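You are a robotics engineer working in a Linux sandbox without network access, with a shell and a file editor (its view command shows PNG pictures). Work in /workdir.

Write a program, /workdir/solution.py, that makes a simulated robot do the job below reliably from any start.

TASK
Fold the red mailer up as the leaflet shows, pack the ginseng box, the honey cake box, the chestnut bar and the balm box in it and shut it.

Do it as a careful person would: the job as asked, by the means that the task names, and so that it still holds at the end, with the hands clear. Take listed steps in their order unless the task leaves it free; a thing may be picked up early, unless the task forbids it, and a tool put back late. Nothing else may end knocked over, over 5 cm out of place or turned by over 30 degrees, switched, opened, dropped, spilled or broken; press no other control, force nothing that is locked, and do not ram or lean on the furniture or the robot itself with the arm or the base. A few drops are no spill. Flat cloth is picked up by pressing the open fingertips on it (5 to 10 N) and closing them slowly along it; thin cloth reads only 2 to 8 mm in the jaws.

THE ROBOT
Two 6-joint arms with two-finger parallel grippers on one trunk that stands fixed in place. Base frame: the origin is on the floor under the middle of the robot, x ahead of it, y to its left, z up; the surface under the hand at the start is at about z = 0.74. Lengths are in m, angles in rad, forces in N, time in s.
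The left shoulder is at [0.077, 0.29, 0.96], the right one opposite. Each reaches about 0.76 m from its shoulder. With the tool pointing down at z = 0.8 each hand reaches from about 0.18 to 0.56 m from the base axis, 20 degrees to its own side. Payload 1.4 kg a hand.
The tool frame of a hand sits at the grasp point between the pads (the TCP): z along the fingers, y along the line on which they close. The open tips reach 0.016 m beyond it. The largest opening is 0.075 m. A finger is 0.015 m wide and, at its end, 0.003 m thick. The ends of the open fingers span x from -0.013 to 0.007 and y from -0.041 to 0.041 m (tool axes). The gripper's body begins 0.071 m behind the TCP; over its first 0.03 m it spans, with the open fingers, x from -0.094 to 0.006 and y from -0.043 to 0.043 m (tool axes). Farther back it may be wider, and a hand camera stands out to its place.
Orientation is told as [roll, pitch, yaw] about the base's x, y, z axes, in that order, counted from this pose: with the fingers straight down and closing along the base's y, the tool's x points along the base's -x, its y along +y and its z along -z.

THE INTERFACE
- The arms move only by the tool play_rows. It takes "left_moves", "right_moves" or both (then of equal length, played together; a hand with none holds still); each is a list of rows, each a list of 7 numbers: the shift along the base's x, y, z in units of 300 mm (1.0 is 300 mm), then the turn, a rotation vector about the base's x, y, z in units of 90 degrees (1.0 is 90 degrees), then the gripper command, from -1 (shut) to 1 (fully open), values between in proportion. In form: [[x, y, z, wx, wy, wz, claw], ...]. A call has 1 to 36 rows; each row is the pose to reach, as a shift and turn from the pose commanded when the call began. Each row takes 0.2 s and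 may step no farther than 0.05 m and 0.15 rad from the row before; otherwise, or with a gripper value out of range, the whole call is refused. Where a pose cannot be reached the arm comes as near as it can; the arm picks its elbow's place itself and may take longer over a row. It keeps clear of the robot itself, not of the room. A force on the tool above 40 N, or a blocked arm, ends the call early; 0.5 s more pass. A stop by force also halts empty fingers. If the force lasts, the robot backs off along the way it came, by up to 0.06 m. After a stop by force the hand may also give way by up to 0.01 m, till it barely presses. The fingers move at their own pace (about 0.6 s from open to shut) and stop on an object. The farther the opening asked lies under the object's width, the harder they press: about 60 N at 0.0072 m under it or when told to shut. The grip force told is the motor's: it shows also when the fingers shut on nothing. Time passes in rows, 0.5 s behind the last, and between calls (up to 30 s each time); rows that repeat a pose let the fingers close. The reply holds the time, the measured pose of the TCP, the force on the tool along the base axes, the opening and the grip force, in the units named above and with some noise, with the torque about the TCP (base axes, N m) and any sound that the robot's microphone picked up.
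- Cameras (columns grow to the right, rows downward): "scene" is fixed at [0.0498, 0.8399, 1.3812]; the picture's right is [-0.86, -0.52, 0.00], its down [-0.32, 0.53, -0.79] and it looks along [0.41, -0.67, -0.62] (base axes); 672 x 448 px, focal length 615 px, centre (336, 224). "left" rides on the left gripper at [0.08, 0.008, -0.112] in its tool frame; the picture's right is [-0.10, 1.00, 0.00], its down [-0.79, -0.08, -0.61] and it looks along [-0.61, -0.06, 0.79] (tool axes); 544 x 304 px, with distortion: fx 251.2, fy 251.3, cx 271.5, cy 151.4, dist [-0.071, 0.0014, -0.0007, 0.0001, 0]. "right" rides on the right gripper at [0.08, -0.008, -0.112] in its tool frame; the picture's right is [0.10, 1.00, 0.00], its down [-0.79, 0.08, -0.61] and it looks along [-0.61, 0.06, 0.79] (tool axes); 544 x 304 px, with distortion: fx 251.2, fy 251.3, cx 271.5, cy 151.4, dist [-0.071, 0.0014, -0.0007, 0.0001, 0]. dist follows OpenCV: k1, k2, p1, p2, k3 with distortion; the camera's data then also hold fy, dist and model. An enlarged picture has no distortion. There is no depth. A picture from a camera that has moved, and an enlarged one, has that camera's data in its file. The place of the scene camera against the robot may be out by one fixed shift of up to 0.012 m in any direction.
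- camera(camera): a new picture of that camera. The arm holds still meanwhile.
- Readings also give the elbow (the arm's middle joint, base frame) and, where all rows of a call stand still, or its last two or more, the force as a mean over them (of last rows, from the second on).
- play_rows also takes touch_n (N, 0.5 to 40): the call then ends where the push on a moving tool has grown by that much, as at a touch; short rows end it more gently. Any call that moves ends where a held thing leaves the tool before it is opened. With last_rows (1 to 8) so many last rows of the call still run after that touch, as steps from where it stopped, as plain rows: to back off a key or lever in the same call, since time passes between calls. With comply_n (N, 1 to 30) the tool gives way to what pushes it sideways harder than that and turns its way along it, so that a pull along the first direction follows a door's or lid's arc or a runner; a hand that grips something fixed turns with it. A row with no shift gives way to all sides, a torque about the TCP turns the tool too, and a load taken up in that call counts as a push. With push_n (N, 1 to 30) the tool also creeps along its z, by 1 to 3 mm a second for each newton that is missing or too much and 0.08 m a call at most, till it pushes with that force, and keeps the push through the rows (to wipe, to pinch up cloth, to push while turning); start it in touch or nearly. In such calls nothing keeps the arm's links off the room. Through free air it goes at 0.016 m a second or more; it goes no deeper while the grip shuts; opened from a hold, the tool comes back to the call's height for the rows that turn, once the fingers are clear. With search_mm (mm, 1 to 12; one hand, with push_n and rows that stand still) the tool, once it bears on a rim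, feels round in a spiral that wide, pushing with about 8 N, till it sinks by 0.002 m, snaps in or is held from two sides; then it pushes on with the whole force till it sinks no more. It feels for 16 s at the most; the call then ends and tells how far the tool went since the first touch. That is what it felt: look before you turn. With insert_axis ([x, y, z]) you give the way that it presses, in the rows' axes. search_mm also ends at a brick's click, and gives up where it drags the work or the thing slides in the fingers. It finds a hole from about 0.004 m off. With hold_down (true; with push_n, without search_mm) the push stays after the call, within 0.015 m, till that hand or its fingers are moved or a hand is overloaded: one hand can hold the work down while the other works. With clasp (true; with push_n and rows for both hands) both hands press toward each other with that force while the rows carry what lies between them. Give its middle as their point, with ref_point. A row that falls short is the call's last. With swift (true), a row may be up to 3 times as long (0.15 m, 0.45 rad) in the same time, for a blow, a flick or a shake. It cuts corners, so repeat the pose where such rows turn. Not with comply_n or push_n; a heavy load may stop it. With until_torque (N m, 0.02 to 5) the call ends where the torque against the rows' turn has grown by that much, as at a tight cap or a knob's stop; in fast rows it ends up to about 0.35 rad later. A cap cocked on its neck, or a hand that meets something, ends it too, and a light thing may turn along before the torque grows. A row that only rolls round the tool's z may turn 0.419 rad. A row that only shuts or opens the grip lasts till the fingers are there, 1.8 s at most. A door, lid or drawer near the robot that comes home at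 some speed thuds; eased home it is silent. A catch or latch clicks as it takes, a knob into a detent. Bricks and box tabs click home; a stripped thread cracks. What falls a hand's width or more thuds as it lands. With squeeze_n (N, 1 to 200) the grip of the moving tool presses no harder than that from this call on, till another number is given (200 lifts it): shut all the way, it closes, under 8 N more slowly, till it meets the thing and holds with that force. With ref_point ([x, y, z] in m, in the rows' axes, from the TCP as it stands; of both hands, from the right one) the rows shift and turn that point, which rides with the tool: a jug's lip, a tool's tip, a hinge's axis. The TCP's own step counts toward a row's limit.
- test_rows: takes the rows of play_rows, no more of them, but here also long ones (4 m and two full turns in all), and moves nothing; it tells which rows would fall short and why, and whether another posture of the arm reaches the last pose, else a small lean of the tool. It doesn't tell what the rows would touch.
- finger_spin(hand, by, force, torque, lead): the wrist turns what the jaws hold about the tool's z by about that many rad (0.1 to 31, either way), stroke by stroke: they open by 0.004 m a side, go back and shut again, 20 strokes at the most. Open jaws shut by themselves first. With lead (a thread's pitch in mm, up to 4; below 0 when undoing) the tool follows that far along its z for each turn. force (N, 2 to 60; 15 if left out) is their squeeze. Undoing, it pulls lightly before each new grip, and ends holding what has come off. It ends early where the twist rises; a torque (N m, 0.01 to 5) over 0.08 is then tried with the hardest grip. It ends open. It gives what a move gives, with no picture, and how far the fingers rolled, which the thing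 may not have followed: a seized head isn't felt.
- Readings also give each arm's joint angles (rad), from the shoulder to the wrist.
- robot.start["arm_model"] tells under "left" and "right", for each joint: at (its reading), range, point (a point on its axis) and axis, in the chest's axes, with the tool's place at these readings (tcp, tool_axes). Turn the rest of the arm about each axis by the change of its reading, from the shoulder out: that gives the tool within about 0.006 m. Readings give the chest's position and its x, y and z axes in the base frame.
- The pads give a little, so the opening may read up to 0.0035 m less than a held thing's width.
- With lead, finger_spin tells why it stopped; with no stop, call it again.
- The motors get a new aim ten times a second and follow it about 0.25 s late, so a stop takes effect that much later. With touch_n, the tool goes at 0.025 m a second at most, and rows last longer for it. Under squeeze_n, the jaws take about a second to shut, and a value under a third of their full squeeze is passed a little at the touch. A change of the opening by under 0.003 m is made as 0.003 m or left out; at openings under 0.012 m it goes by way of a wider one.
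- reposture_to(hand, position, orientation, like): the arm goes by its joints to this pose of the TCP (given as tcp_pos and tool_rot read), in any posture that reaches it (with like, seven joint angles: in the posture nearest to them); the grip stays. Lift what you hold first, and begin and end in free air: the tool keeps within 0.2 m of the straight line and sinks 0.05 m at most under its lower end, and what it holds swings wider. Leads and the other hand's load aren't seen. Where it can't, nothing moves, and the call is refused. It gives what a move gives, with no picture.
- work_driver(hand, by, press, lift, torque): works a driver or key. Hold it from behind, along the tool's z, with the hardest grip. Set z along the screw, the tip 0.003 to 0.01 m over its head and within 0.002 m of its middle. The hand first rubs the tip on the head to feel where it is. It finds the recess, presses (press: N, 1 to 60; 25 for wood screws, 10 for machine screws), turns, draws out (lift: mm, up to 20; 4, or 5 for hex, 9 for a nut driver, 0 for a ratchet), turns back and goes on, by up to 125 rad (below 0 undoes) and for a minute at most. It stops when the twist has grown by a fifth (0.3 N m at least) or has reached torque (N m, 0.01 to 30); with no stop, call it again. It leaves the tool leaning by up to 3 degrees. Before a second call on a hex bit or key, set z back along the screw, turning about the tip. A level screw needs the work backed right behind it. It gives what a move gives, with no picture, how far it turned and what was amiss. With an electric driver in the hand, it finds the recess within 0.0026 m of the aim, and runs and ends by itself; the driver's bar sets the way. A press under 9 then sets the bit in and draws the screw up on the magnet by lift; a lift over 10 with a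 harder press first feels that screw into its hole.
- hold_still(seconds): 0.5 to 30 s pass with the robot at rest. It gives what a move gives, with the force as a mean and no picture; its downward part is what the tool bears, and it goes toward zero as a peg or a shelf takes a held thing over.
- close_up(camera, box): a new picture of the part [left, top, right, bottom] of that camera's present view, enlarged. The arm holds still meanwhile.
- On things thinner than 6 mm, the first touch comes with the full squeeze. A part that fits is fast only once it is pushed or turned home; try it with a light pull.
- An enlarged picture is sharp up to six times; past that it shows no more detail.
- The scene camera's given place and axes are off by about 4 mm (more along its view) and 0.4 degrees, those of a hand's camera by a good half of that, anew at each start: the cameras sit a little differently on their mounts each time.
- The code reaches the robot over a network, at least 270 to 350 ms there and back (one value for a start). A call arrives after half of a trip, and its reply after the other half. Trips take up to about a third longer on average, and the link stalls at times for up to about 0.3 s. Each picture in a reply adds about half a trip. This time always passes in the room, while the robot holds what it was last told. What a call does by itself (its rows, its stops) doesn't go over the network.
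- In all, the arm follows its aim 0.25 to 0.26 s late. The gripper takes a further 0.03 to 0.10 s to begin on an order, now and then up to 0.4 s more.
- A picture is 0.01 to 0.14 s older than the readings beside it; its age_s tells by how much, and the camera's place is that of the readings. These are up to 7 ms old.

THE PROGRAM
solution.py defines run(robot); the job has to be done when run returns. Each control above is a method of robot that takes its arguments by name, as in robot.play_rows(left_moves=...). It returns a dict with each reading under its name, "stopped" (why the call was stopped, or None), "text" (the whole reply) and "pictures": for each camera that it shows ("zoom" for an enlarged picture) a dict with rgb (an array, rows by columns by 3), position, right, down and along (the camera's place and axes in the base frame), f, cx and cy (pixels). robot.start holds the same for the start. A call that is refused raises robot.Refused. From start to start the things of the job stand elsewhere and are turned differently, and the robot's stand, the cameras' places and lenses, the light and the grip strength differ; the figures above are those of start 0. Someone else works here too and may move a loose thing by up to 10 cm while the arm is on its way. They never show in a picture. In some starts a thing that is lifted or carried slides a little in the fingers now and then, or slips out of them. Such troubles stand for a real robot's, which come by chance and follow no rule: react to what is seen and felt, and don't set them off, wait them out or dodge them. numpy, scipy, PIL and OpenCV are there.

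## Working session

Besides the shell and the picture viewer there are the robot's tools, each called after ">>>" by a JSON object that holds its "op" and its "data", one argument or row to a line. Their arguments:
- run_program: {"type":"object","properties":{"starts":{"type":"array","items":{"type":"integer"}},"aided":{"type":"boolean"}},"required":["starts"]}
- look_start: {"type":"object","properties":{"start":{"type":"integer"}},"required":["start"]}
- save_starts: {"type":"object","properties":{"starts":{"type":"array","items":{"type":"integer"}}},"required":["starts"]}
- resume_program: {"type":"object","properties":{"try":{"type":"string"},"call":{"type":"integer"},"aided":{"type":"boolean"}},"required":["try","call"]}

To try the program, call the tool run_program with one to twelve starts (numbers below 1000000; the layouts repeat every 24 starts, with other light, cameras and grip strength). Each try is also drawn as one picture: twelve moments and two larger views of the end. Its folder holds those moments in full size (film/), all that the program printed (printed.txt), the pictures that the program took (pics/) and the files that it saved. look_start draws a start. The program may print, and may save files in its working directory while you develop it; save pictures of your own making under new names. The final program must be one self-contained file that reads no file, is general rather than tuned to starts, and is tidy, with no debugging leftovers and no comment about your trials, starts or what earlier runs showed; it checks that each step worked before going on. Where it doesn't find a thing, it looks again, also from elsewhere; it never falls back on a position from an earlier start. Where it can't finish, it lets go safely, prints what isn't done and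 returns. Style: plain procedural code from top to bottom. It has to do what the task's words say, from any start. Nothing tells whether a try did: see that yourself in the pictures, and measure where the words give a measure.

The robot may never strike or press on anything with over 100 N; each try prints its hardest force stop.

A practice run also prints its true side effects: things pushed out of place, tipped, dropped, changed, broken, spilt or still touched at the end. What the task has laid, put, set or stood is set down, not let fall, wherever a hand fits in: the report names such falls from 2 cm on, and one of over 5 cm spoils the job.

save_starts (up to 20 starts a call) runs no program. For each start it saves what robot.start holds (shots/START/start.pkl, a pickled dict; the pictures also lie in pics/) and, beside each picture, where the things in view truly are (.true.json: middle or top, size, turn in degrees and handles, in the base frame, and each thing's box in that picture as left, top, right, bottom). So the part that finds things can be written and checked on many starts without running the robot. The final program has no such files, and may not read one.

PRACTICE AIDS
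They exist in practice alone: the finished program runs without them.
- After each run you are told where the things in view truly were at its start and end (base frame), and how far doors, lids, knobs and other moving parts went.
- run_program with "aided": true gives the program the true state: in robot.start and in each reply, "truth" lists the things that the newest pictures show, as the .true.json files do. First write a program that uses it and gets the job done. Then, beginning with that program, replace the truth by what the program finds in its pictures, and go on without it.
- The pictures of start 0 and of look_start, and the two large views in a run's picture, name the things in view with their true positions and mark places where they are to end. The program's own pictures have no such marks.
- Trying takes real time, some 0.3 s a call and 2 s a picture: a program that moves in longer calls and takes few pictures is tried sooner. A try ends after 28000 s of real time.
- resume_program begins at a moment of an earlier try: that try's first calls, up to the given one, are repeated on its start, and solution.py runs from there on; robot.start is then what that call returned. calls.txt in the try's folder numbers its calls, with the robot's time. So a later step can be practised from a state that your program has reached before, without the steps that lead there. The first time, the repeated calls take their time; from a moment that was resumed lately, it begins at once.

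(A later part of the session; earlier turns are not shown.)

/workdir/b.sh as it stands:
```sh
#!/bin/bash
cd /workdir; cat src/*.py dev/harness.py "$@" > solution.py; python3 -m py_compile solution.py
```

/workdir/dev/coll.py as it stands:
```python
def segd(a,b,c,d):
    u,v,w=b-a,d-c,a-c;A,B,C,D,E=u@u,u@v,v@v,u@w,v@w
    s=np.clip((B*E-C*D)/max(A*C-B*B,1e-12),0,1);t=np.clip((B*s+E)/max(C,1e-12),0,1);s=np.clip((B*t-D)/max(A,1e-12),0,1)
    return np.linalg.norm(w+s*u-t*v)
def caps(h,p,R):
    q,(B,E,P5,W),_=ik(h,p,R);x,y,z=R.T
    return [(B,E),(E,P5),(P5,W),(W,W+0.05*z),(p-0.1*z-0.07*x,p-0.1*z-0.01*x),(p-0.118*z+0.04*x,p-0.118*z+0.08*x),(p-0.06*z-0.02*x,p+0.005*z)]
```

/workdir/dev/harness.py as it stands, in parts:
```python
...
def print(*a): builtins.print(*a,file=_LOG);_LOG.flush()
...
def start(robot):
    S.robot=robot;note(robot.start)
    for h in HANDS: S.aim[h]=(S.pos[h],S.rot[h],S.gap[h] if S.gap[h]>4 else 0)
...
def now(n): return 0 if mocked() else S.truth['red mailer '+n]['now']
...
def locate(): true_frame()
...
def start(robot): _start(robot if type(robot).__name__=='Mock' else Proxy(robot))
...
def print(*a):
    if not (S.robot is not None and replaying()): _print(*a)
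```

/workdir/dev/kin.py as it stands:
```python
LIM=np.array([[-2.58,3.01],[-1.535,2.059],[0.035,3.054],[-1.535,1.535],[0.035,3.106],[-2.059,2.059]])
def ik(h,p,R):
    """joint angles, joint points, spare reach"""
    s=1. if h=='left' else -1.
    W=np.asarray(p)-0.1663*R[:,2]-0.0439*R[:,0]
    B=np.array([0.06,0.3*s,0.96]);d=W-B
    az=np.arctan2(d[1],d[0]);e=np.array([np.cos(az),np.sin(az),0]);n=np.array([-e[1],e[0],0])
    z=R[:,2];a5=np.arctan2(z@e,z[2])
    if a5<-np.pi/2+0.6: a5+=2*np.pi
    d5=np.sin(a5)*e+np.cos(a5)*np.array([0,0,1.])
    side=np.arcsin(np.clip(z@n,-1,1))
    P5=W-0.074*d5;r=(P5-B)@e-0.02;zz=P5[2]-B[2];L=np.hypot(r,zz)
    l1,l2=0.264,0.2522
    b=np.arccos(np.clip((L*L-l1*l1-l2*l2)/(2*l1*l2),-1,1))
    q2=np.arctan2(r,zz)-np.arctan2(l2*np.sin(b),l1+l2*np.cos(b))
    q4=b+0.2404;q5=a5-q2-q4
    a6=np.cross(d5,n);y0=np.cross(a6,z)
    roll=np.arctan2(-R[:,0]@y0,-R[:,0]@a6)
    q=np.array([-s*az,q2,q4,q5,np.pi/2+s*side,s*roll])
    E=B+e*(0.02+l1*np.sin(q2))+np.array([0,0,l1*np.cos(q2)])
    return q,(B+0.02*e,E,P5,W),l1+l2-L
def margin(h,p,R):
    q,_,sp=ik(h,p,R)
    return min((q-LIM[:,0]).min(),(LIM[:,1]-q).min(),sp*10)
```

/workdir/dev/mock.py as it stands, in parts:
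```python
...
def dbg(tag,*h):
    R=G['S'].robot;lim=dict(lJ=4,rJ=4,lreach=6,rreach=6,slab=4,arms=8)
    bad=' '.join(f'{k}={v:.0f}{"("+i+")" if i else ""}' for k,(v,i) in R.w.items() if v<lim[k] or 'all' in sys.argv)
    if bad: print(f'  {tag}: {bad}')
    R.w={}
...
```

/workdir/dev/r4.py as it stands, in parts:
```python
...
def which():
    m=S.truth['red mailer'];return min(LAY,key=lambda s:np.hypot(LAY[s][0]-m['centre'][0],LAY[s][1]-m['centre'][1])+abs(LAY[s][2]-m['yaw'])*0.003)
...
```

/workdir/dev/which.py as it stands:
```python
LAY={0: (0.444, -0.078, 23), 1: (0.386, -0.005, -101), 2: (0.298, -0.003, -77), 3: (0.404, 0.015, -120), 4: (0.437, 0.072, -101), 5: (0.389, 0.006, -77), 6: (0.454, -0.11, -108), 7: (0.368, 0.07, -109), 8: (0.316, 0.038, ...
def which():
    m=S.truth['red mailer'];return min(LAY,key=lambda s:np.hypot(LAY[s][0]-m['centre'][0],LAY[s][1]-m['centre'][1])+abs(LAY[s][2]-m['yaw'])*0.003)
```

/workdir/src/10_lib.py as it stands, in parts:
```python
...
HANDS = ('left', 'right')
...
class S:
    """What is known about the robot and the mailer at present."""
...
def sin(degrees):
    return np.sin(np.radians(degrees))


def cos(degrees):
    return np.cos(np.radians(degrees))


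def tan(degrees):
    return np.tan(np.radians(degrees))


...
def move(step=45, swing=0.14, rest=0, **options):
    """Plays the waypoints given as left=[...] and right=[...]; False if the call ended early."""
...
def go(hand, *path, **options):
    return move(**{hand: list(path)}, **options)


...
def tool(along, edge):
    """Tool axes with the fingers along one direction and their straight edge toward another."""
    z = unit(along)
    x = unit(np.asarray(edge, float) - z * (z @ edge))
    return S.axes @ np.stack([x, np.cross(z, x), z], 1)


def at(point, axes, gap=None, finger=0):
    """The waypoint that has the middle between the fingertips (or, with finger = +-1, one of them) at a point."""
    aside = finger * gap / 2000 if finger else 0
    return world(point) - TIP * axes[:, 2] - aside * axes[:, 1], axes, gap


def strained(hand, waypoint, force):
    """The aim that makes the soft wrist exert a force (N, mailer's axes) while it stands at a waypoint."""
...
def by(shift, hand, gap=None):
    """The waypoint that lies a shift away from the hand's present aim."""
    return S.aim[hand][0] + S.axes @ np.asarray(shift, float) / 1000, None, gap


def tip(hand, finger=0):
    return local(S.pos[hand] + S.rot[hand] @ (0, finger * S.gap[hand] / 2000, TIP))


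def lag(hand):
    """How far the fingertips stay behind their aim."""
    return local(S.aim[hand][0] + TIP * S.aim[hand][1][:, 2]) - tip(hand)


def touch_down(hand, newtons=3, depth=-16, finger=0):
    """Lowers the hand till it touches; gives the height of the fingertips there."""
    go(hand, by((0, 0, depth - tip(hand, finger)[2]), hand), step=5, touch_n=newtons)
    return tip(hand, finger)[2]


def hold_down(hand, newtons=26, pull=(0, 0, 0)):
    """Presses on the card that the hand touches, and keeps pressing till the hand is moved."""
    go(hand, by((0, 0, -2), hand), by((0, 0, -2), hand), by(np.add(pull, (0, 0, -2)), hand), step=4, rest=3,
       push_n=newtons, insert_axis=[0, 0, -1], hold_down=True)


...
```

View /workdir/start0/pics/000_scene.png

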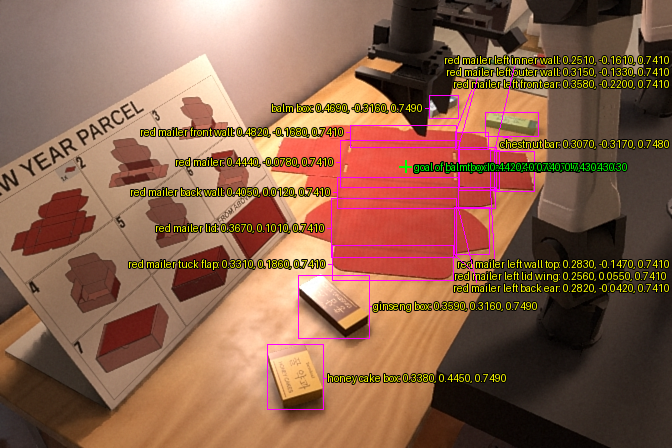

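```bash
cd /workdir
cat > dev/r5.py <<'E'
def run(robot):
    start(robot);locate();w=which()
    follow={9:1.0,13:0.5}[w];tilt=0;N=8;u=-30;R=196;spot=(30,110)
    hook=lambda t:tool((0,tan(t),-1),(-1,0,0));hold=tool((-0.45,-0.05,-1),(0.2,-1,0))
    move(left=[at((u,-150,45),hook(tilt),0),at((u,-143,16),hook(tilt))],right=[at((*spot,40),hold,0),at((*spot,16),hold)])
    touch_down('right');level=touch_down('left',2.5);go('left',by((0,0,-7),'left'))
    go('right',by((0,0,-2),'right'),by((0,0,-2),'right'),by((8,-42,-2),'right'),step=5,push_n=8,insert_axis=[0,0,-1])
    hold_down('right',24);v=tip('left')[1];dbg('held',*HANDS)
    go('left',strained('left',at((u,v,level-7),hook(tilt)),(0,N,0)),step=12);dbg('loaded','left')
    out=[]
    for a in (2,4,7,10,14,18,22,26,30,35):
        T=0.28/R*1000*min(a/12,1);z=R*sin(a)
        go('left',strained('left',at((u,v+R*(1-cos(a)),level+z),hook(tilt-follow*a)),(0,N*cos(a)+T*sin(a),T*cos(a)-N*sin(a))),step=12)
        bw=S.truth.get('red mailer back wall',{'now':0})['now'];fw=now('front wall');e=133*sin(bw)+63*sin(bw+fw);t=tip('left')
        out.append(f"{bw:.0f}+{fw:.0f}:{t[2]-level-e:.1f},{lag('left')[1]:.0f},{np.linalg.norm(S.force['left']):.0f}")
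        if z>10 and e<z/2: break
    print(' '.join(out))
E
./b.sh dev/r5.py && cat dev/mock.py | head -60; cat tmp/kv.py; cat tmp/l.sh
```

```text
"""dry run: python3 dev/mock.py x y yaw  -> reach margins / arm gaps of solution.py per dbg tag"""
import sys,os,numpy as np
os.chdir('/workdir/tmp')
G={};exec(open('/workdir/solution.py').read(),G);K={'np':np};exec(open('/workdir/dev/kin.py').read(),K);exec(open('/workdir/dev/coll.py').read(),K)
from scipy.spatial.transform import Rotation as Rot
DOWN=np.diag([-1.,1,-1])
class Mock:
    mock=1
    class Refused(Exception): pass
    def __init__(s,x,y,yaw):
        s.p={'left':np.array([.31,.2,.97]),'right':np.array([.34,-.2,.95])};s.R={h:DOWN for h in s.p};s.o={h:.075 for h in s.p};s.t=0;s.m=(x,y,yaw);s.w={};s.start=s.rep()
    def rep(s,stop=None):
        r={'t':round(s.t),'stopped':stop,'text':'','truth':[dict(name='red mailer',centre=[*s.m[:2],.741],yaw=s.m[2],tilt=0)]}
        for h in s.p: r.update({h+'_tcp_pos':s.p[h],h+'_tool_rot':Rot.from_matrix(s.R[h]@DOWN.T).as_euler('xyz'),h+'_ft_force':np.zeros(3),h+'_opening':s.o[h],h+'_torque':np.zeros(3)})
        return r
    def rec(s,k,v,info=''):
        if k not in s.w or v<s.w[k][0]: s.w[k]=(v,info)
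    def check(s):
        C={}
        for h in s.p:
            q,_,sp=K['ik'](h,s.p[h],s.R[h]);L=K['LIM'];m=np.minimum(q-L[:,0],L[:,1]-q)
            s.rec(h[0]+'J',np.degrees(m.min()),f'j{m.argmin()+1}');s.rec(h[0]+'reach',sp*1e3);C[h]=K['caps'](h,s.p[h],s.R[h])
            for i,r in ((2,.066),(3,.044),(4,.04),(5,.018)):
                for P in C[h][i]: s.rec('slab',(np.hypot(max(P[0]-.161,0),max(P[2]-.876,0))-r)*1e3,h[0]+str(i))
        r=[.06,.075,.072,.046,.04,.018,.012]
        for i in range(7):
            for j in range(7): s.rec('arms',(K["segd"](*C["left"][i],*C["right"][j])-r[i]-r[j]+(.03 if max(i,j)<2 else 0))*1e3,f'{i}{j}')
    def play_rows(s,touch_n=None,**k):
        b={h:(s.p[h],s.R[h]) for h in s.p};hs=[h for h in s.p if h+'_moves' in k];s.t+=.85
        for i in range(len(k[hs[0]+'_moves'])):
            s.t+=.2
            for h in hs:
                w=np.array(k[h+'_moves'][i]);s.p[h]=b[h][0]+w[:3]*.3;s.R[h]=Rot.from_rotvec(w[3:6]*np.pi/2).as_matrix()@b[h][1];s.o[h]=(w[6]+1)*.0375
            s.check()
            if touch_n and any((s.p[h]+.016*s.R[h][:,2])[2]<.743 for h in hs): return s.rep('changed by as much')
        return s.rep()
    def hold_still(s,seconds): s.t+=seconds;return s.rep()
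def dbg(tag,*h):
    R=G['S'].robot;lim=dict(lJ=4,rJ=4,lreach=6,rreach=6,slab=4,arms=8)
    bad=' '.join(f'{k}={v:.0f}{"("+i+")" if i else ""}' for k,(v,i) in R.w.items() if v<lim[k] or 'all' in sys.argv)
    if bad: print(f'  {tag}: {bad}')
    R.w={}
G['dbg']=dbg;G['print']=lambda *a:None
poses=[(.40,-.04,-105),(.37,-.08,-105),(.42,0,-105)] if len(sys.argv)<4 else [tuple(map(float,sys.argv[1:4]))]
for m in poses:
    print(m);R=Mock(*m);G['run'](R);dbg('end');print('  time',round(R.t))
import sys,pickle,glob,numpy as np
from PIL import Image, ImageDraw
def km(files,cols,out,scale=1.0):
    ks=[pickle.load(open(f,'rb')) for f in files]
    ims=[Image.fromarray(k['pic']['rgb']) for k in ks]
    w=int(max(i.width for i in ims)*scale);h=int(max(i.height for i in ims)*scale)
    rows=(len(ims)+cols-1)//cols
    M=Image.new('RGB',(w*cols,h*rows))
    for n,i in enumerate(ims):
        s=min(w/i.width,h/i.height)
        i=i.resize((int(i.width*s),int(i.height*s)),Image.LANCZOS)
        ImageDraw.Draw(i).text((3,3),files[n].split('/')[-1][:-4],fill=(0,255,0))
        M.paste(i,((n%cols)*w,(n//cols)*h))
    M.save(out)
if __name__=='__main__':
    d=sorted(glob.glob('/workdir/runs/*'))[-1] if sys.argv[1]=='.' else glob.glob('/workdir/runs/'+sys.argv[1]+'*')[0]
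    fs=[]
    for p in sys.argv[4:] or ['']: fs+=sorted(glob.glob(d+'/k*'+p+'*.pkl'))
    km(fs,int(sys.argv[2]),'/workdir/tmp/m1.png',float(sys.argv[3]))
#!/bin/bash
# logs of the newest run (or given prefix)
cd /workdir; p=${1:-$(ls runs | tail -1 | cut -c1-3)}
for d in runs/${p}*; do echo "== $d"; cut -c1-190 $d/log.txt | grep -E "${2:-.}"; grep -A8 Traceback $d/printed.txt | tail -8; done
```

>>> {"op": "run_program", "data": {
  "starts": [9,13,33,37],
  "aided": true
}}

```text
start 9: the program crashed; ended at 0 s after 0 calls; force stops 0; side effects: none; picture: runs/032_start9/film.png
truly, at the start (base frame, m): red mailer middle [0.415, -0.005, 0.741], turned -101.0 degrees; ginseng box middle [0.297, 0.29, 0.749], turned 129.0 degrees; red mailer inside top [0.419, -0.006, 0.743], turned -101.0 degrees; honey cake box middle [0.5, 0.316, 0.749], turned 163.0 degrees; chestnut bar middle [0.397, -0.38, 0.748], turned -159.0 degrees; balm box middle [0.519, -0.28, 0.749], turned -86.0 degrees; red mailer left front ear middle [0.345, 0.145, 0.741], turned to -0.0 degrees (shut 90.0, open 0.0); red mailer left wall top middle [0.448, 0.166, 0.741], turned to 0.0 degrees (shut 90.0, open 0.0); red mailer left outer wall middle [0.441, 0.132, 0.741], turned to 0.0 degrees (shut 90.0, open 0.0); red mailer left inner wall middle [0.454, 0.2, 0.741], turned to 0.0 degrees (shut 90.0, open 0.0); red mailer right front ear middle [0.295, -0.12, 0.741], turned to -0.0 degrees (shut 90.0, open 0.0); red mailer right wall top middle [0.382, -0.177, 0.741], turned to 0.0 degrees (shut 90.0, open 0.0); red mailer right outer wall middle [0.389, -0.143, 0.741], turned to 0.0 degrees (shut 90.0, open 0.0); red mailer right inner wall middle [0.376, -0.211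, 0.741], turned to 0.0 degrees (shut 90.0, open 0.0); red mailer front wall middle [0.319, 0.013, 0.741], turned to 0.0 degrees (shut 90.0, open 0.0); red mailer left back ear middle [0.535, 0.109, 0.741], turned to 0.0 degrees (shut 90.0, open 0.0)
truly, at the end (base frame, m): red mailer middle [0.415, -0.005, 0.741], turned -101.0 degrees; ginseng box middle [0.297, 0.29, 0.749], turned 129.0 degrees; red mailer inside top [0.419, -0.006, 0.743], turned -101.0 degrees; honey cake box middle [0.5, 0.316, 0.749], turned 163.0 degrees; chestnut bar middle [0.397, -0.38, 0.748], turned -159.0 degrees; balm box middle [0.519, -0.28, 0.749], turned -86.0 degrees; red mailer left front ear middle [0.345, 0.145, 0.741], turned to -0.0 degrees (shut 90.0, open 0.0); red mailer left wall top middle [0.448, 0.166, 0.741], turned to 0.0 degrees (shut 90.0, open 0.0); red mailer left outer wall middle [0.441, 0.132, 0.741], turned to 0.0 degrees (shut 90.0, open 0.0); red mailer left inner wall middle [0.454, 0.2, 0.741], turned to 0.0 degrees (shut 90.0, open 0.0); red mailer right front ear middle [0.295, -0.12, 0.741], turned to -0.0 degrees (shut 90.0, open 0.0); red mailer right wall top middle [0.382, -0.177, 0.741], turned to 0.0 degrees (shut 90.0, open 0.0); red mailer right outer wall middle [0.389, -0.143, 0.741], turned to 0.0 degrees (shut 90.0, open 0.0); red mailer right inner wall middle [0.376, -0.211, 0.741], turned to 0.0 degrees (shut 90.0, open 0.0); red mailer front wall middle [0.319, 0.013, 0.741], turned to 0.0 degrees (shut 90.0, open 0.0); red mailer left back ear middle [0.535, 0.109, 0.741], turned to 0.0 degrees (shut 90.0, open 0.0)
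truly, parts that move: red mailer left front ear turns from 90 (shut) to 0 (open) degrees: -0 at the start, -0 to -0 on the way, -0 at the end; red mailer left wall top turns from 90 (shut) to 0 (open) degrees: 0 at the start, 0 to 0 on the way, 0 at the end; red mailer left outer wall turns from 90 (shut) to 0 (open) degrees: 0 at the start, 0 to 0 on the way, 0 at the end; red mailer left inner wall turns from 90 (shut) to 0 (open) degrees: 0 at the start, 0 to 0 on the way, 0 at the end; red mailer right front ear turns from 90 (shut) to 0 (open) degrees: -0 at the start, -0 to -0 on the way, -0 at the end; red mailer right wall top turns from 90 (shut) to 0 (open) degrees: 0 at the start, 0 to 0 on the way, 0 at the end; red mailer right outer wall turns from 90 (shut) to 0 (open) degrees: 0 at the start, 0 to 0 on the way, 0 at the end; red mailer right inner wall turns from 90 (shut) to 0 (open) degrees: 0 at the start, 0 to 0 on the way, 0 at the end
Traceback (most recent call last):
  File "solution.py", line 359, in run
    start(robot);locate();w=which()
                            ^^^^^
NameError: name 'which' is not defined

start 13: the program crashed; ended at 0 s after 0 calls; force stops 0; side effects: none; picture: runs/032_start13/film.png
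truly, at the start (base frame, m): red mailer middle [0.409, -0.024, 0.741], turned -96.0 degrees; ginseng box middle [0.357, 0.38, 0.749], turned 17.0 degrees; red mailer inside top [0.412, -0.024, 0.743], turned -96.0 degrees; honey cake box middle [0.482, 0.359, 0.749], turned -44.0 degrees; chestnut bar middle [0.397, -0.418, 0.748], turned -82.0 degrees; balm box middle [0.484, -0.366, 0.749], turned -136.0 degrees; red mailer left front ear middle [0.326, 0.12, 0.741], turned to -0.0 degrees (shut 90.0, open 0.0); red mailer left outer wall middle [0.423, 0.115, 0.741], turned to 0.0 degrees (shut 90.0, open 0.0); red mailer front wall middle [0.311, -0.014, 0.741], turned to 0.0 degrees (shut 90.0, open 0.0); red mailer left wall top middle [0.426, 0.15, 0.741], turned to 0.0 degrees (shut 90.0, open 0.0); red mailer right front ear middle [0.299, -0.148, 0.741], turned to -0.0 degrees (shut 90.0, open 0.0); red mailer left inner wall middle [0.43, 0.184, 0.741], turned to 0.0 degrees (shut 90.0, open 0.0); red mailer right outer wall middle [0.394, -0.163, 0.741], turned to 0.0 degrees (shut 90.0, open 0.0); red mailer right wall top middle [0.391, -0.198, 0.741], turned to 0.0 degrees (shut 90.0, open 0.0); red mailer right inner wall middle [0.387, -0.232, 0.741], turned to 0.0 degrees (shut 90.0, open 0.0); red mailer left back ear middle [0.518, 0.1, 0.741], turned to 0.0 degrees (shut 90.0, open 0.0)
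truly, at the end (base frame, m): red mailer middle [0.409, -0.024, 0.741], turned -96.0 degrees; ginseng box middle [0.357, 0.38, 0.749], turned 17.0 degrees; red mailer inside top [0.412, -0.024, 0.743], turned -96.0 degrees; honey cake box middle [0.482, 0.359, 0.749], turned -44.0 degrees; chestnut bar middle [0.397, -0.418, 0.748], turned -82.0 degrees; balm box middle [0.484, -0.366, 0.749], turned -136.0 degrees; red mailer left front ear middle [0.326, 0.12, 0.741], turned to -0.0 degrees (shut 90.0, open 0.0); red mailer left outer wall middle [0.423, 0.115, 0.741], turned to 0.0 degrees (shut 90.0, open 0.0); red mailer front wall middle [0.311, -0.014, 0.741], turned to 0.0 degrees (shut 90.0, open 0.0); red mailer left wall top middle [0.426, 0.15, 0.741], turned to 0.0 degrees (shut 90.0, open 0.0); red mailer right front ear middle [0.299, -0.148, 0.741], turned to -0.0 degrees (shut 90.0, open 0.0); red mailer left inner wall middle [0.43, 0.184, 0.741], turned to 0.0 degrees (shut 90.0, open 0.0); red mailer right outer wall middle [0.394, -0.163, 0.741], turned to 0.0 degrees (shut 90.0, open 0.0); red mailer right wall top middle [0.391, -0.198, 0.741], turned to 0.0 degrees (shut 90.0, open 0.0); red mailer right inner wall middle [0.387, -0.232, 0.741], turned to 0.0 degrees (shut 90.0, open 0.0); red mailer left back ear middle [0.518, 0.1, 0.741], turned to 0.0 degrees (shut 90.0, open 0.0)
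truly, parts that move: red mailer left front ear turns from 90 (shut) to 0 (open) degrees: -0 at the start, -0 to -0 on the way, -0 at the end; red mailer left outer wall turns from 90 (shut) to 0 (open) degrees: 0 at the start, 0 to 0 on the way, 0 at the end; red mailer front wall turns from 90 (shut) to 0 (open) degrees: 0 at the start, 0 to 0 on the way, 0 at the end; red mailer left wall top turns from 90 (shut) to 0 (open) degrees: 0 at the start, 0 to 0 on the way, 0 at the end; red mailer right front ear turns from 90 (shut) to 0 (open) degrees: -0 at the start, -0 to -0 on the way, -0 at the end; red mailer left inner wall turns from 90 (shut) to 0 (open) degrees: 0 at the start, 0 to 0 on the way, 0 at the end; red mailer right outer wall turns from 90 (shut) to 0 (open) degrees: 0 at the start, 0 to 0 on the way, 0 at the end; red mailer right wall top turns from 90 (shut) to 0 (open) degrees: 0 at the start, 0 to 0 on the way, 0 at the end
Traceback (most recent call last):
  File "solution.py", line 359, in run
    start(robot);locate();w=which()
                            ^^^^^
NameError: name 'which' is not defined

start 33: the program crashed; ended at 0 s after 0 calls; force stops 0; side effects: none; picture: runs/032_start33/film.png
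truly, at the start (base frame, m): red mailer middle [0.415, -0.005, 0.741], turned -101.0 degrees; ginseng box middle [0.297, 0.29, 0.749], turned 129.0 degrees; red mailer inside top [0.419, -0.006, 0.743], turned -101.0 degrees; honey cake box middle [0.5, 0.316, 0.749], turned 163.0 degrees; chestnut bar middle [0.397, -0.38, 0.748], turned -159.0 degrees; balm box middle [0.519, -0.28, 0.749], turned -86.0 degrees; red mailer right front ear middle [0.295, -0.12, 0.741], turned to -0.0 degrees (shut 90.0, open 0.0); red mailer left front ear middle [0.345, 0.145, 0.741], turned to -0.0 degrees (shut 90.0, open 0.0); red mailer right outer wall middle [0.389, -0.143, 0.741], turned to 0.0 degrees (shut 90.0, open 0.0); red mailer left wall top middle [0.448, 0.166, 0.741], turned to 0.0 degrees (shut 90.0, open 0.0); red mailer left outer wall middle [0.441, 0.132, 0.741], turned to 0.0 degrees (shut 90.0, open 0.0); red mailer right wall top middle [0.382, -0.177, 0.741], turned to 0.0 degrees (shut 90.0, open 0.0); red mailer left inner wall middle [0.454, 0.2, 0.741], turned to 0.0 degrees (shut 90.0, open 0.0); red mailer right inner wall middle [0.376, -0.211, 0.741], turned to 0.0 degrees (shut 90.0, open 0.0); red mailer front wall middle [0.319, 0.013, 0.741], turned to 0.0 degrees (shut 90.0, open 0.0); red mailer right back ear middle [0.485, -0.156, 0.741], turned to 0.0 degrees (shut 90.0, open 0.0)
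truly, at the end (base frame, m): red mailer middle [0.415, -0.005, 0.741], turned -101.0 degrees; ginseng box middle [0.297, 0.29, 0.749], turned 129.0 degrees; red mailer inside top [0.419, -0.006, 0.743], turned -101.0 degrees; honey cake box middle [0.5, 0.316, 0.749], turned 163.0 degrees; chestnut bar middle [0.397, -0.38, 0.748], turned -159.0 degrees; balm box middle [0.519, -0.28, 0.749], turned -86.0 degrees; red mailer right front ear middle [0.295, -0.12, 0.741], turned to -0.0 degrees (shut 90.0, open 0.0); red mailer left front ear middle [0.345, 0.145, 0.741], turned to -0.0 degrees (shut 90.0, open 0.0); red mailer right outer wall middle [0.389, -0.143, 0.741], turned to 0.0 degrees (shut 90.0, open 0.0); red mailer left wall top middle [0.448, 0.166, 0.741], turned to 0.0 degrees (shut 90.0, open 0.0); red mailer left outer wall middle [0.441, 0.132, 0.741], turned to 0.0 degrees (shut 90.0, open 0.0); red mailer right wall top middle [0.382, -0.177, 0.741], turned to 0.0 degrees (shut 90.0, open 0.0); red mailer left inner wall middle [0.454, 0.2, 0.741], turned to 0.0 degrees (shut 90.0, open 0.0); red mailer right inner wall middle [0.376, -0.211, 0.741], turned to 0.0 degrees (shut 90.0, open 0.0); red mailer front wall middle [0.319, 0.013, 0.741], turned to 0.0 degrees (shut 90.0, open 0.0); red mailer right back ear middle [0.485, -0.156, 0.741], turned to 0.0 degrees (shut 90.0, open 0.0)
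truly, parts that move: red mailer right front ear turns from 90 (shut) to 0 (open) degrees: -0 at the start, -0 to -0 on the way, -0 at the end; red mailer left front ear turns from 90 (shut) to 0 (open) degrees: -0 at the start, -0 to -0 on the way, -0 at the end; red mailer right outer wall turns from 90 (shut) to 0 (open) degrees: 0 at the start, 0 to 0 on the way, 0 at the end; red mailer left wall top turns from 90 (shut) to 0 (open) degrees: 0 at the start, 0 to 0 on the way, 0 at the end; red mailer left outer wall turns from 90 (shut) to 0 (open) degrees: 0 at the start, 0 to 0 on the way, 0 at the end; red mailer right wall top turns from 90 (shut) to 0 (open) degrees: 0 at the start, 0 to 0 on the way, 0 at the end; red mailer left inner wall turns from 90 (shut) to 0 (open) degrees: 0 at the start, 0 to 0 on the way, 0 at the end; red mailer right inner wall turns from 90 (shut) to 0 (open) degrees: 0 at the start, 0 to 0 on the way, 0 at the end
Traceback (most recent call last):
  File "solution.py", line 359, in run
    start(robot);locate();w=which()
                            ^^^^^
NameError: name 'which' is not defined

start 37: the program crashed; ended at 0 s after 0 calls; force stops 0; side effects: none; picture: runs/032_start37/film.png
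truly, at the start (base frame, m): red mailer middle [0.409, -0.024, 0.741], turned -96.0 degrees; ginseng box middle [0.357, 0.38, 0.749], turned 17.0 degrees; red mailer inside top [0.412, -0.024, 0.743], turned -96.0 degrees; honey cake box middle [0.482, 0.359, 0.749], turned -44.0 degrees; chestnut bar middle [0.397, -0.418, 0.748], turned -82.0 degrees; balm box middle [0.484, -0.366, 0.749], turned -136.0 degrees; red mailer right front ear middle [0.299, -0.148, 0.741], turned to -0.0 degrees (shut 90.0, open 0.0); red mailer left front ear middle [0.326, 0.12, 0.741], turned to -0.0 degrees (shut 90.0, open 0.0); red mailer right outer wall middle [0.394, -0.163, 0.741], turned to 0.0 degrees (shut 90.0, open 0.0); red mailer right wall top middle [0.391, -0.198, 0.741], turned to 0.0 degrees (shut 90.0, open 0.0); red mailer right inner wall middle [0.387, -0.232, 0.741], turned to 0.0 degrees (shut 90.0, open 0.0); red mailer left outer wall middle [0.423, 0.115, 0.741], turned to 0.0 degrees (shut 90.0, open 0.0); red mailer left wall top middle [0.426, 0.15, 0.741], turned to 0.0 degrees (shut 90.0, open 0.0); red mailer left inner wall middle [0.43, 0.184, 0.741], turned to 0.0 degrees (shut 90.0, open 0.0); red mailer front wall middle [0.311, -0.014, 0.741], turned to 0.0 degrees (shut 90.0, open 0.0); red mailer right back ear middle [0.491, -0.168, 0.741], turned to 0.0 degrees (shut 90.0, open 0.0)
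truly, at the end (base frame, m): red mailer middle [0.409, -0.024, 0.741], turned -96.0 degrees; ginseng box middle [0.357, 0.38, 0.749], turned 17.0 degrees; red mailer inside top [0.412, -0.024, 0.743], turned -96.0 degrees; honey cake box middle [0.482, 0.359, 0.749], turned -44.0 degrees; chestnut bar middle [0.397, -0.418, 0.748], turned -82.0 degrees; balm box middle [0.484, -0.366, 0.749], turned -136.0 degrees; red mailer right front ear middle [0.299, -0.148, 0.741], turned to -0.0 degrees (shut 90.0, open 0.0); red mailer left front ear middle [0.326, 0.12, 0.741], turned to -0.0 degrees (shut 90.0, open 0.0); red mailer right outer wall middle [0.394, -0.163, 0.741], turned to 0.0 degrees (shut 90.0, open 0.0); red mailer right wall top middle [0.391, -0.198, 0.741], turned to 0.0 degrees (shut 90.0, open 0.0); red mailer right inner wall middle [0.387, -0.232, 0.741], turned to 0.0 degrees (shut 90.0, open 0.0); red mailer left outer wall middle [0.423, 0.115, 0.741], turned to 0.0 degrees (shut 90.0, open 0.0); red mailer left wall top middle [0.426, 0.15, 0.741], turned to 0.0 degrees (shut 90.0, open 0.0); red mailer left inner wall middle [0.43, 0.184, 0.741], turned to 0.0 degrees (shut 90.0, open 0.0); red mailer front wall middle [0.311, -0.014, 0.741], turned to 0.0 degrees (shut 90.0, open 0.0); red mailer right back ear middle [0.491, -0.168, 0.741], turned to 0.0 degrees (shut 90.0, open 0.0)
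truly, parts that move: red mailer right front ear turns from 90 (shut) to 0 (open) degrees: -0 at the start, -0 to -0 on the way, -0 at the end; red mailer left front ear turns from 90 (shut) to 0 (open) degrees: -0 at the start, -0 to -0 on the way, -0 at the end; red mailer right outer wall turns from 90 (shut) to 0 (open) degrees: 0 at the start, 0 to 0 on the way, 0 at the end; red mailer right wall top turns from 90 (shut) to 0 (open) degrees: 0 at the start, 0 to 0 on the way, 0 at the end; red mailer right inner wall turns from 90 (shut) to 0 (open) degrees: 0 at the start, 0 to 0 on the way, 0 at the end; red mailer left outer wall turns from 90 (shut) to 0 (open) degrees: 0 at the start, 0 to 0 on the way, 0 at the end; red mailer left wall top turns from 90 (shut) to 0 (open) degrees: 0 at the start, 0 to 0 on the way, 0 at the end; red mailer left inner wall turns from 90 (shut) to 0 (open) degrees: 0 at the start, 0 to 0 on the way, 0 at the end
Traceback (most recent call last):
  File "solution.py", line 359, in run
    start(robot);locate();w=which()
                            ^^^^^
NameError: name 'which' is not defined
```

```bash
cd /workdir && tmp/l.sh
```

```text
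== runs/032_start13
  File "<frozen runpy>", line 203, in _run_module_as_main
  File "<frozen runpy>", line 88, in _run_code
  File "solution.py", line 359, in run
    start(robot);locate();w=which()
                            ^^^^^
NameError: name 'which' is not defined
== runs/032_start33
  File "<frozen runpy>", line 203, in _run_module_as_main
  File "<frozen runpy>", line 88, in _run_code
  File "solution.py", line 359, in run
    start(robot);locate();w=which()
                            ^^^^^
NameError: name 'which' is not defined
== runs/032_start37
  File "<frozen runpy>", line 203, in _run_module_as_main
  File "<frozen runpy>", line 88, in _run_code
  File "solution.py", line 359, in run
    start(robot);locate();w=which()
                            ^^^^^
NameError: name 'which' is not defined
== runs/032_start9
  File "<frozen runpy>", line 203, in _run_module_as_main
  File "<frozen runpy>", line 88, in _run_code
  File "solution.py", line 359, in run
    start(robot);locate();w=which()
                            ^^^^^
NameError: name 'which' is not defined
```

```bash
cd /workdir && cat > b.sh <<'E'
#!/bin/bash
# build solution.py from src + harness + experiment, then dry-run it (always!)
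cd /workdir; cat src/*.py dev/harness.py dev/which.py "$1" > solution.py; python3 -m py_compile solution.py && python3 dev/mock.py ${2:-0.415} ${3:--0.005} ${4:--101} 2>&1 | tail -${5:-25}
E
./b.sh dev/r5.py
```

```text
(0.415, -0.005, -101.0)
  time 16
```

>>> {"op": "run_program", "data": {
  "starts": [9,13,37],
  "aided": true
}}

```text
start 9: the program ran to its end; ended at 25 s after 16 calls; force stops 0; side effects: new year box back is still touched; picture: runs/033_start9/film.png
truly, at the start (base frame, m): red mailer middle [0.415, -0.005, 0.741], turned -101.0 degrees; ginseng box middle [0.297, 0.29, 0.749], turned 129.0 degrees; red mailer inside top [0.419, -0.006, 0.743], turned -101.0 degrees; honey cake box middle [0.5, 0.316, 0.749], turned 163.0 degrees; chestnut bar middle [0.397, -0.38, 0.748], turned -159.0 degrees; balm box middle [0.519, -0.28, 0.749], turned -86.0 degrees; red mailer left front ear middle [0.345, 0.145, 0.741], turned to -0.0 degrees (shut 90.0, open 0.0); red mailer left wall top middle [0.448, 0.166, 0.741], turned to 0.0 degrees (shut 90.0, open 0.0); red mailer left outer wall middle [0.441, 0.132, 0.741], turned to 0.0 degrees (shut 90.0, open 0.0); red mailer left inner wall middle [0.454, 0.2, 0.741], turned to 0.0 degrees (shut 90.0, open 0.0); red mailer right front ear middle [0.295, -0.12, 0.741], turned to -0.0 degrees (shut 90.0, open 0.0); red mailer right wall top middle [0.382, -0.177, 0.741], turned to 0.0 degrees (shut 90.0, open 0.0); red mailer right outer wall middle [0.389, -0.143, 0.741], turned to 0.0 degrees (shut 90.0, open 0.0); red mailer right inner wall middle [0.376, -0.211, 0.741], turned to 0.0 degrees (shut 90.0, open 0.0); red mailer front wall middle [0.319, 0.013, 0.741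], turned to 0.0 degrees (shut 90.0, open 0.0); red mailer left back ear middle [0.535, 0.109, 0.741], turned to 0.0 degrees (shut 90.0, open 0.0)
truly, at the end (base frame, m): red mailer middle [0.41, -0.002, 0.745], turned -99.0 degrees; ginseng box middle [0.297, 0.29, 0.749], turned 129.0 degrees; red mailer inside top [0.414, -0.003, 0.746], turned -99.0 degrees; honey cake box middle [0.5, 0.316, 0.749], turned 163.0 degrees; chestnut bar middle [0.397, -0.38, 0.748], turned -159.0 degrees; balm box middle [0.519, -0.28, 0.749], turned -86.0 degrees; red mailer back wall middle [0.507, -0.018, 0.741], turned to 2.7 degrees (shut 90.0, open 0.0); red mailer front wall middle [0.314, 0.013, 0.753], turned to 6.5 degrees (shut 90.0, open 0.0); red mailer right back ear middle [0.484, -0.151, 0.742], turned to 0.3 degrees (shut 90.0, open 0.0); red mailer lid middle [0.602, -0.033, 0.741], turned to 0.0 degrees (shut 90.0, open 0.0); red mailer right lid wing middle [0.584, -0.152, 0.742], turned to 0.3 degrees (shut 90.0, open 0.0); red mailer left front ear middle [0.336, 0.146, 0.753], turned to -0.0 degrees (shut 90.0, open 0.0); red mailer right outer wall middle [0.388, -0.141, 0.745], turned to 0.5 degrees (shut 90.0, open 0.0); red mailer left outer wall middle [0.432, 0.136, 0.745], turned to 0.5 degrees (shut 90.0, open 0.0); red mailer right wall top middle [0.382, -0.175, 0.745], turned to 0.0 degrees (shut 90.0, open 0.0); red mailer left back ear middle [0.527, 0.115, 0.742], turned to 0.1 degrees (shut 90.0, open 0.0)
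truly, parts that move: red mailer left front ear turns from 90 (shut) to 0 (open) degrees: -0 at the start, -0 to -0 on the way, -0 at the end; red mailer left wall top turns from 90 (shut) to 0 (open) degrees: 0 at the start, 0 to 0 on the way, 0 at the end; red mailer left outer wall turns from 90 (shut) to 0 (open) degrees: 0 at the start, 0 to 0.9 on the way, 0.5 at the end; red mailer left inner wall turns from 90 (shut) to 0 (open) degrees: 0 at the start, 0 to 0 on the way, 0 at the end; red mailer right front ear turns from 90 (shut) to 0 (open) degrees: -0 at the start, -0 to -0 on the way, -0 at the end; red mailer right wall top turns from 90 (shut) to 0 (open) degrees: 0 at the start, 0 to 0 on the way, 0 at the end; red mailer right outer wall turns from 90 (shut) to 0 (open) degrees: 0 at the start, 0 to 1.4 on the way, 0.5 at the end; red mailer right inner wall turns from 90 (shut) to 0 (open) degrees: 0 at the start, 0 to 0 on the way, 0 at the end

start 13: the program ran to its end; ended at 27 s after 17 calls; force stops 0; side effects: new year box front is still touched; new year box back is still touched; picture: runs/033_start13/film.png
truly, at the start (base frame, m): red mailer middle [0.409, -0.024, 0.741], turned -96.0 degrees; ginseng box middle [0.357, 0.38, 0.749], turned 17.0 degrees; red mailer inside top [0.412, -0.024, 0.743], turned -96.0 degrees; honey cake box middle [0.482, 0.359, 0.749], turned -44.0 degrees; chestnut bar middle [0.397, -0.418, 0.748], turned -82.0 degrees; balm box middle [0.484, -0.366, 0.749], turned -136.0 degrees; red mailer left front ear middle [0.326, 0.12, 0.741], turned to -0.0 degrees (shut 90.0, open 0.0); red mailer left outer wall middle [0.423, 0.115, 0.741], turned to 0.0 degrees (shut 90.0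, open 0.0); red mailer front wall middle [0.311, -0.014, 0.741], turned to 0.0 degrees (shut 90.0, open 0.0); red mailer left wall top middle [0.426, 0.15, 0.741], turned to 0.0 degrees (shut 90.0, open 0.0); red mailer right front ear middle [0.299, -0.148, 0.741], turned to -0.0 degrees (shut 90.0, open 0.0); red mailer left inner wall middle [0.43, 0.184, 0.741], turned to 0.0 degrees (shut 90.0, open 0.0); red mailer right outer wall middle [0.394, -0.163, 0.741], turned to 0.0 degrees (shut 90.0, open 0.0); red mailer right wall top middle [0.391, -0.198, 0.741], turned to 0.0 degrees (shut 90.0, open 0.0); red mailer right inner wall middle [0.387, -0.232, 0.741], turned to 0.0 degrees (shut 90.0, open 0.0); red mailer left back ear middle [0.518, 0.1, 0.741], turned to 0.0 degrees (shut 90.0, open 0.0)
truly, at the end (base frame, m): red mailer middle [0.402, -0.018, 0.776], turned -97.0 degrees; ginseng box middle [0.357, 0.38, 0.749], turned 17.0 degrees; red mailer inside top [0.406, -0.019, 0.775], turned -97.0 degrees; honey cake box middle [0.482, 0.359, 0.749], turned -44.0 degrees; chestnut bar middle [0.397, -0.418, 0.748], turned -82.0 degrees; balm box middle [0.484, -0.366, 0.749], turned -136.0 degrees; red mailer front wall middle [0.321, -0.008, 0.829], turned to 6.0 degrees (shut 90.0, open 0.0); red mailer back wall middle [0.49, -0.029, 0.742], turned to 30.7 degrees (shut 90.0, open 0.0); red mailer lid middle [0.586, -0.04, 0.741], turned to 0.4 degrees (shut 90.0, open 0.0); red mailer right back ear middle [0.473, -0.162, 0.742], turned to 0.1 degrees (shut 90.0, open 0.0); red mailer right lid wing middle [0.573, -0.16, 0.742], turned to 0.3 degrees (shut 90.0, open 0.0); red mailer left front ear middle [0.338, 0.125, 0.829], turned to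 0.0 degrees (shut 90.0, open 0.0); red mailer right outer wall middle [0.386, -0.157, 0.777], turned to 1.3 degrees (shut 90.0, open 0.0); red mailer right front ear middle [0.306, -0.142, 0.829], turned to 0.0 degrees (shut 90.0, open 0.0); red mailer right wall top middle [0.382, -0.192, 0.777], turned to -0.0 degrees (shut 90.0, open 0.0); red mailer left back ear middle [0.505, 0.106, 0.742], turned to 0.0 degrees (shut 90.0, open 0.0)
truly, parts that move: red mailer left front ear turns from 90 (shut) to 0 (open) degrees: -0 at the start, -0 to -0 on the way, 0 at the end; red mailer left outer wall turns from 90 (shut) to 0 (open) degrees: 0 at the start, 0 to 0 on the way, 0 at the end; red mailer front wall turns from 90 (shut) to 0 (open) degrees: 0 at the start, 0 to 6 on the way, 6 at the end; red mailer left wall top turns from 90 (shut) to 0 (open) degrees: 0 at the start, 0 to 0 on the way, 0 at the end; red mailer right front ear turns from 90 (shut) to 0 (open) degrees: -0 at the start, -0 to -0 on the way, 0 at the end; red mailer left inner wall turns from 90 (shut) to 0 (open) degrees: 0 at the start, 0 to 0 on the way, 0 at the end; red mailer right outer wall turns from 90 (shut) to 0 (open) degrees: 0 at the start, 0 to 1.3 on the way, 1.3 at the end; red mailer right wall top turns from 90 (shut) to 0 (open) degrees: 0 at the start, 0 to 0 on the way, -0 at the end

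start 37: the program ran to its end; ended at 27 s after 17 calls; force stops 0; side effects: new year box front is still touched; new year box back is still touched; picture: runs/033_start37/film.png
truly, at the start (base frame, m): red mailer middle [0.409, -0.024, 0.741], turned -96.0 degrees; ginseng box middle [0.357, 0.38, 0.749], turned 17.0 degrees; red mailer inside top [0.412, -0.024, 0.743], turned -96.0 degrees; honey cake box middle [0.482, 0.359, 0.749], turned -44.0 degrees; chestnut bar middle [0.397, -0.418, 0.748], turned -82.0 degrees; balm box middle [0.484, -0.366, 0.749], turned -136.0 degrees; red mailer right front ear middle [0.299, -0.148, 0.741], turned to -0.0 degrees (shut 90.0, open 0.0); red mailer left front ear middle [0.326, 0.12, 0.741], turned to -0.0 degrees (shut 90.0, open 0.0); red mailer right outer wall middle [0.394, -0.163, 0.741], turned to 0.0 degrees (shut 90.0, open 0.0); red mailer right wall top middle [0.391, -0.198, 0.741], turned to 0.0 degrees (shut 90.0, open 0.0); red mailer right inner wall middle [0.387, -0.232, 0.741], turned to 0.0 degrees (shut 90.0, open 0.0); red mailer left outer wall middle [0.423, 0.115, 0.741], turned to 0.0 degrees (shut 90.0, open 0.0); red mailer left wall top middle [0.426, 0.15, 0.741], turned to 0.0 degrees (shut 90.0, open 0.0); red mailer left inner wall middle [0.43, 0.184, 0.741], turned to 0.0 degrees (shut 90.0, open 0.0); red mailer front wall middle [0.311, -0.014, 0.741], turned to 0.0 degrees (shut 90.0, open 0.0); red mailer right back ear middle [0.491, -0.168, 0.741], turned to 0.0 degrees (shut 90.0, open 0.0)
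truly, at the end (base frame, m): red mailer middle [0.402, -0.019, 0.776], turned -97.0 degrees; ginseng box middle [0.357, 0.38, 0.749], turned 17.0 degrees; red mailer inside top [0.406, -0.019, 0.775], turned -97.0 degrees; honey cake box middle [0.482, 0.359, 0.749], turned -44.0 degrees; chestnut bar middle [0.397, -0.418, 0.748], turned -82.0 degrees; balm box middle [0.484, -0.366, 0.749], turned -136.0 degrees; red mailer front wall middle [0.32, -0.009, 0.829], turned to 6.0 degrees (shut 90.0, open 0.0); red mailer back wall middle [0.49, -0.029, 0.742], turned to 30.4 degrees (shut 90.0, open 0.0); red mailer lid middle [0.586, -0.04, 0.741], turned to 0.4 degrees (shut 90.0, open 0.0); red mailer right back ear middle [0.473, -0.163, 0.742], turned to 0.1 degrees (shut 90.0, open 0.0); red mailer right lid wing middle [0.573, -0.16, 0.742], turned to 0.3 degrees (shut 90.0, open 0.0); red mailer left front ear middle [0.337, 0.125, 0.828], turned to 0.0 degrees (shut 90.0, open 0.0); red mailer right outer wall middle [0.386, -0.158, 0.776], turned to 1.1 degrees (shut 90.0, open 0.0); red mailer right front ear middle [0.305, -0.143, 0.828], turned to 0.0 degrees (shut 90.0, open 0.0); red mailer right wall top middle [0.382, -0.192, 0.777], turned to -0.0 degrees (shut 90.0, open 0.0); red mailer left back ear middle [0.505, 0.105, 0.742], turned to 0.0 degrees (shut 90.0, open 0.0)
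truly, parts that move: red mailer right front ear turns from 90 (shut) to 0 (open) degrees: -0 at the start, -0 to -0 on the way, 0 at the end; red mailer left front ear turns from 90 (shut) to 0 (open) degrees: -0 at the start, -0 to -0 on the way, 0 at the end; red mailer right outer wall turns from 90 (shut) to 0 (open) degrees: 0 at the start, 0 to 1.1 on the way, 1.1 at the end; red mailer right wall top turns from 90 (shut) to 0 (open) degrees: 0 at the start, 0 to 0 on the way, -0 at the end; red mailer right inner wall turns from 90 (shut) to 0 (open) degrees: 0 at the start, 0 to 0 on the way, 0 at the end; red mailer left outer wall turns from 90 (shut) to 0 (open) degrees: 0 at the start, 0 to 0 on the way, 0 at the end; red mailer left wall top turns from 90 (shut) to 0 (open) degrees: 0 at the start, 0 to 0 on the way, 0 at the end; red mailer left inner wall turns from 90 (shut) to 0 (open) degrees: 0 at the start, 0 to 0 on the way, 0 at the end
```

```bash
cd /workdir && tmp/l.sh
```

```text
== runs/033_start13
held #6 l[ -31 -145  -0] lag[ 1 -0 -6] F[ 0.9 -1.2 13.8] r[27 86 -2] lag[ 11 -18  3] F[ 6.8 4.5 22.8]  |M[ -4. -18.   2.] -97
loaded #7 l[ -30 -143  -0] lag[ 9 26 -5] F[ 1.5 -8 18.5]  |M[ -5. -18.   2.] -97
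1+0:0.1,24,6 3+1:0.4,24,6 5+2:0.8,25,6 8+3:1.6,26,5 11+4:2.6,27,6 14+6:3.1,28,8 18+6:3.5,29,7 22+6:4.2,30,10 26+6:4.5,30,7 31+6:5.5,31,9
== runs/033_start37
held #6 l[ -30 -143  -1] lag[ 1 0 -6] F[ 0 -1.1 14.8] r[26 87 -1] lag[ 11 -20  2] F[ 7.1 3.4 22.8]  |M[ -4. -18.   1.] -97
loaded #7 l[ -29 -141  -0] lag[ 9 26 -5] F[ 0.7 -6.9 16.3]  |M[ -4. -18.   2.] -97
1+0:0.3,26,7 2+1:1.1,27,7 5+2:1.1,27,7 8+3:1.7,28,7 11+4:2.8,29,6 14+6:3.1,30,9 18+6:4.0,31,6 22+6:4.7,32,9 25+6:5.7,33,6 30+6:6.5,34,8
== runs/033_start9
held #6 l[ -32 -145  0] lag[ 1 -0 -5] F[ 1.6 -1.5 14.6] r[25 90 -4] lag[ 12 -23  2] F[ 7.9 4.2 23.4]  |M[ -4. -12.   2.] -101
loaded #7 l[ -33 -142  1] lag[13 28 -5] F[ 4.2 -7.9 23.4]  |M[ -4. -12.   2.] -101
1+0:-0.3,28,7 3+1:-0.0,29,8 6+2:-0.6,29,7 8+4:-0.8,30,9 12+6:-1.5,30,10 16+7:-1.4,29,10 20+7:-1.6,29,5 24+7:-2.7,29,9 3+6:67.9,5,2
```

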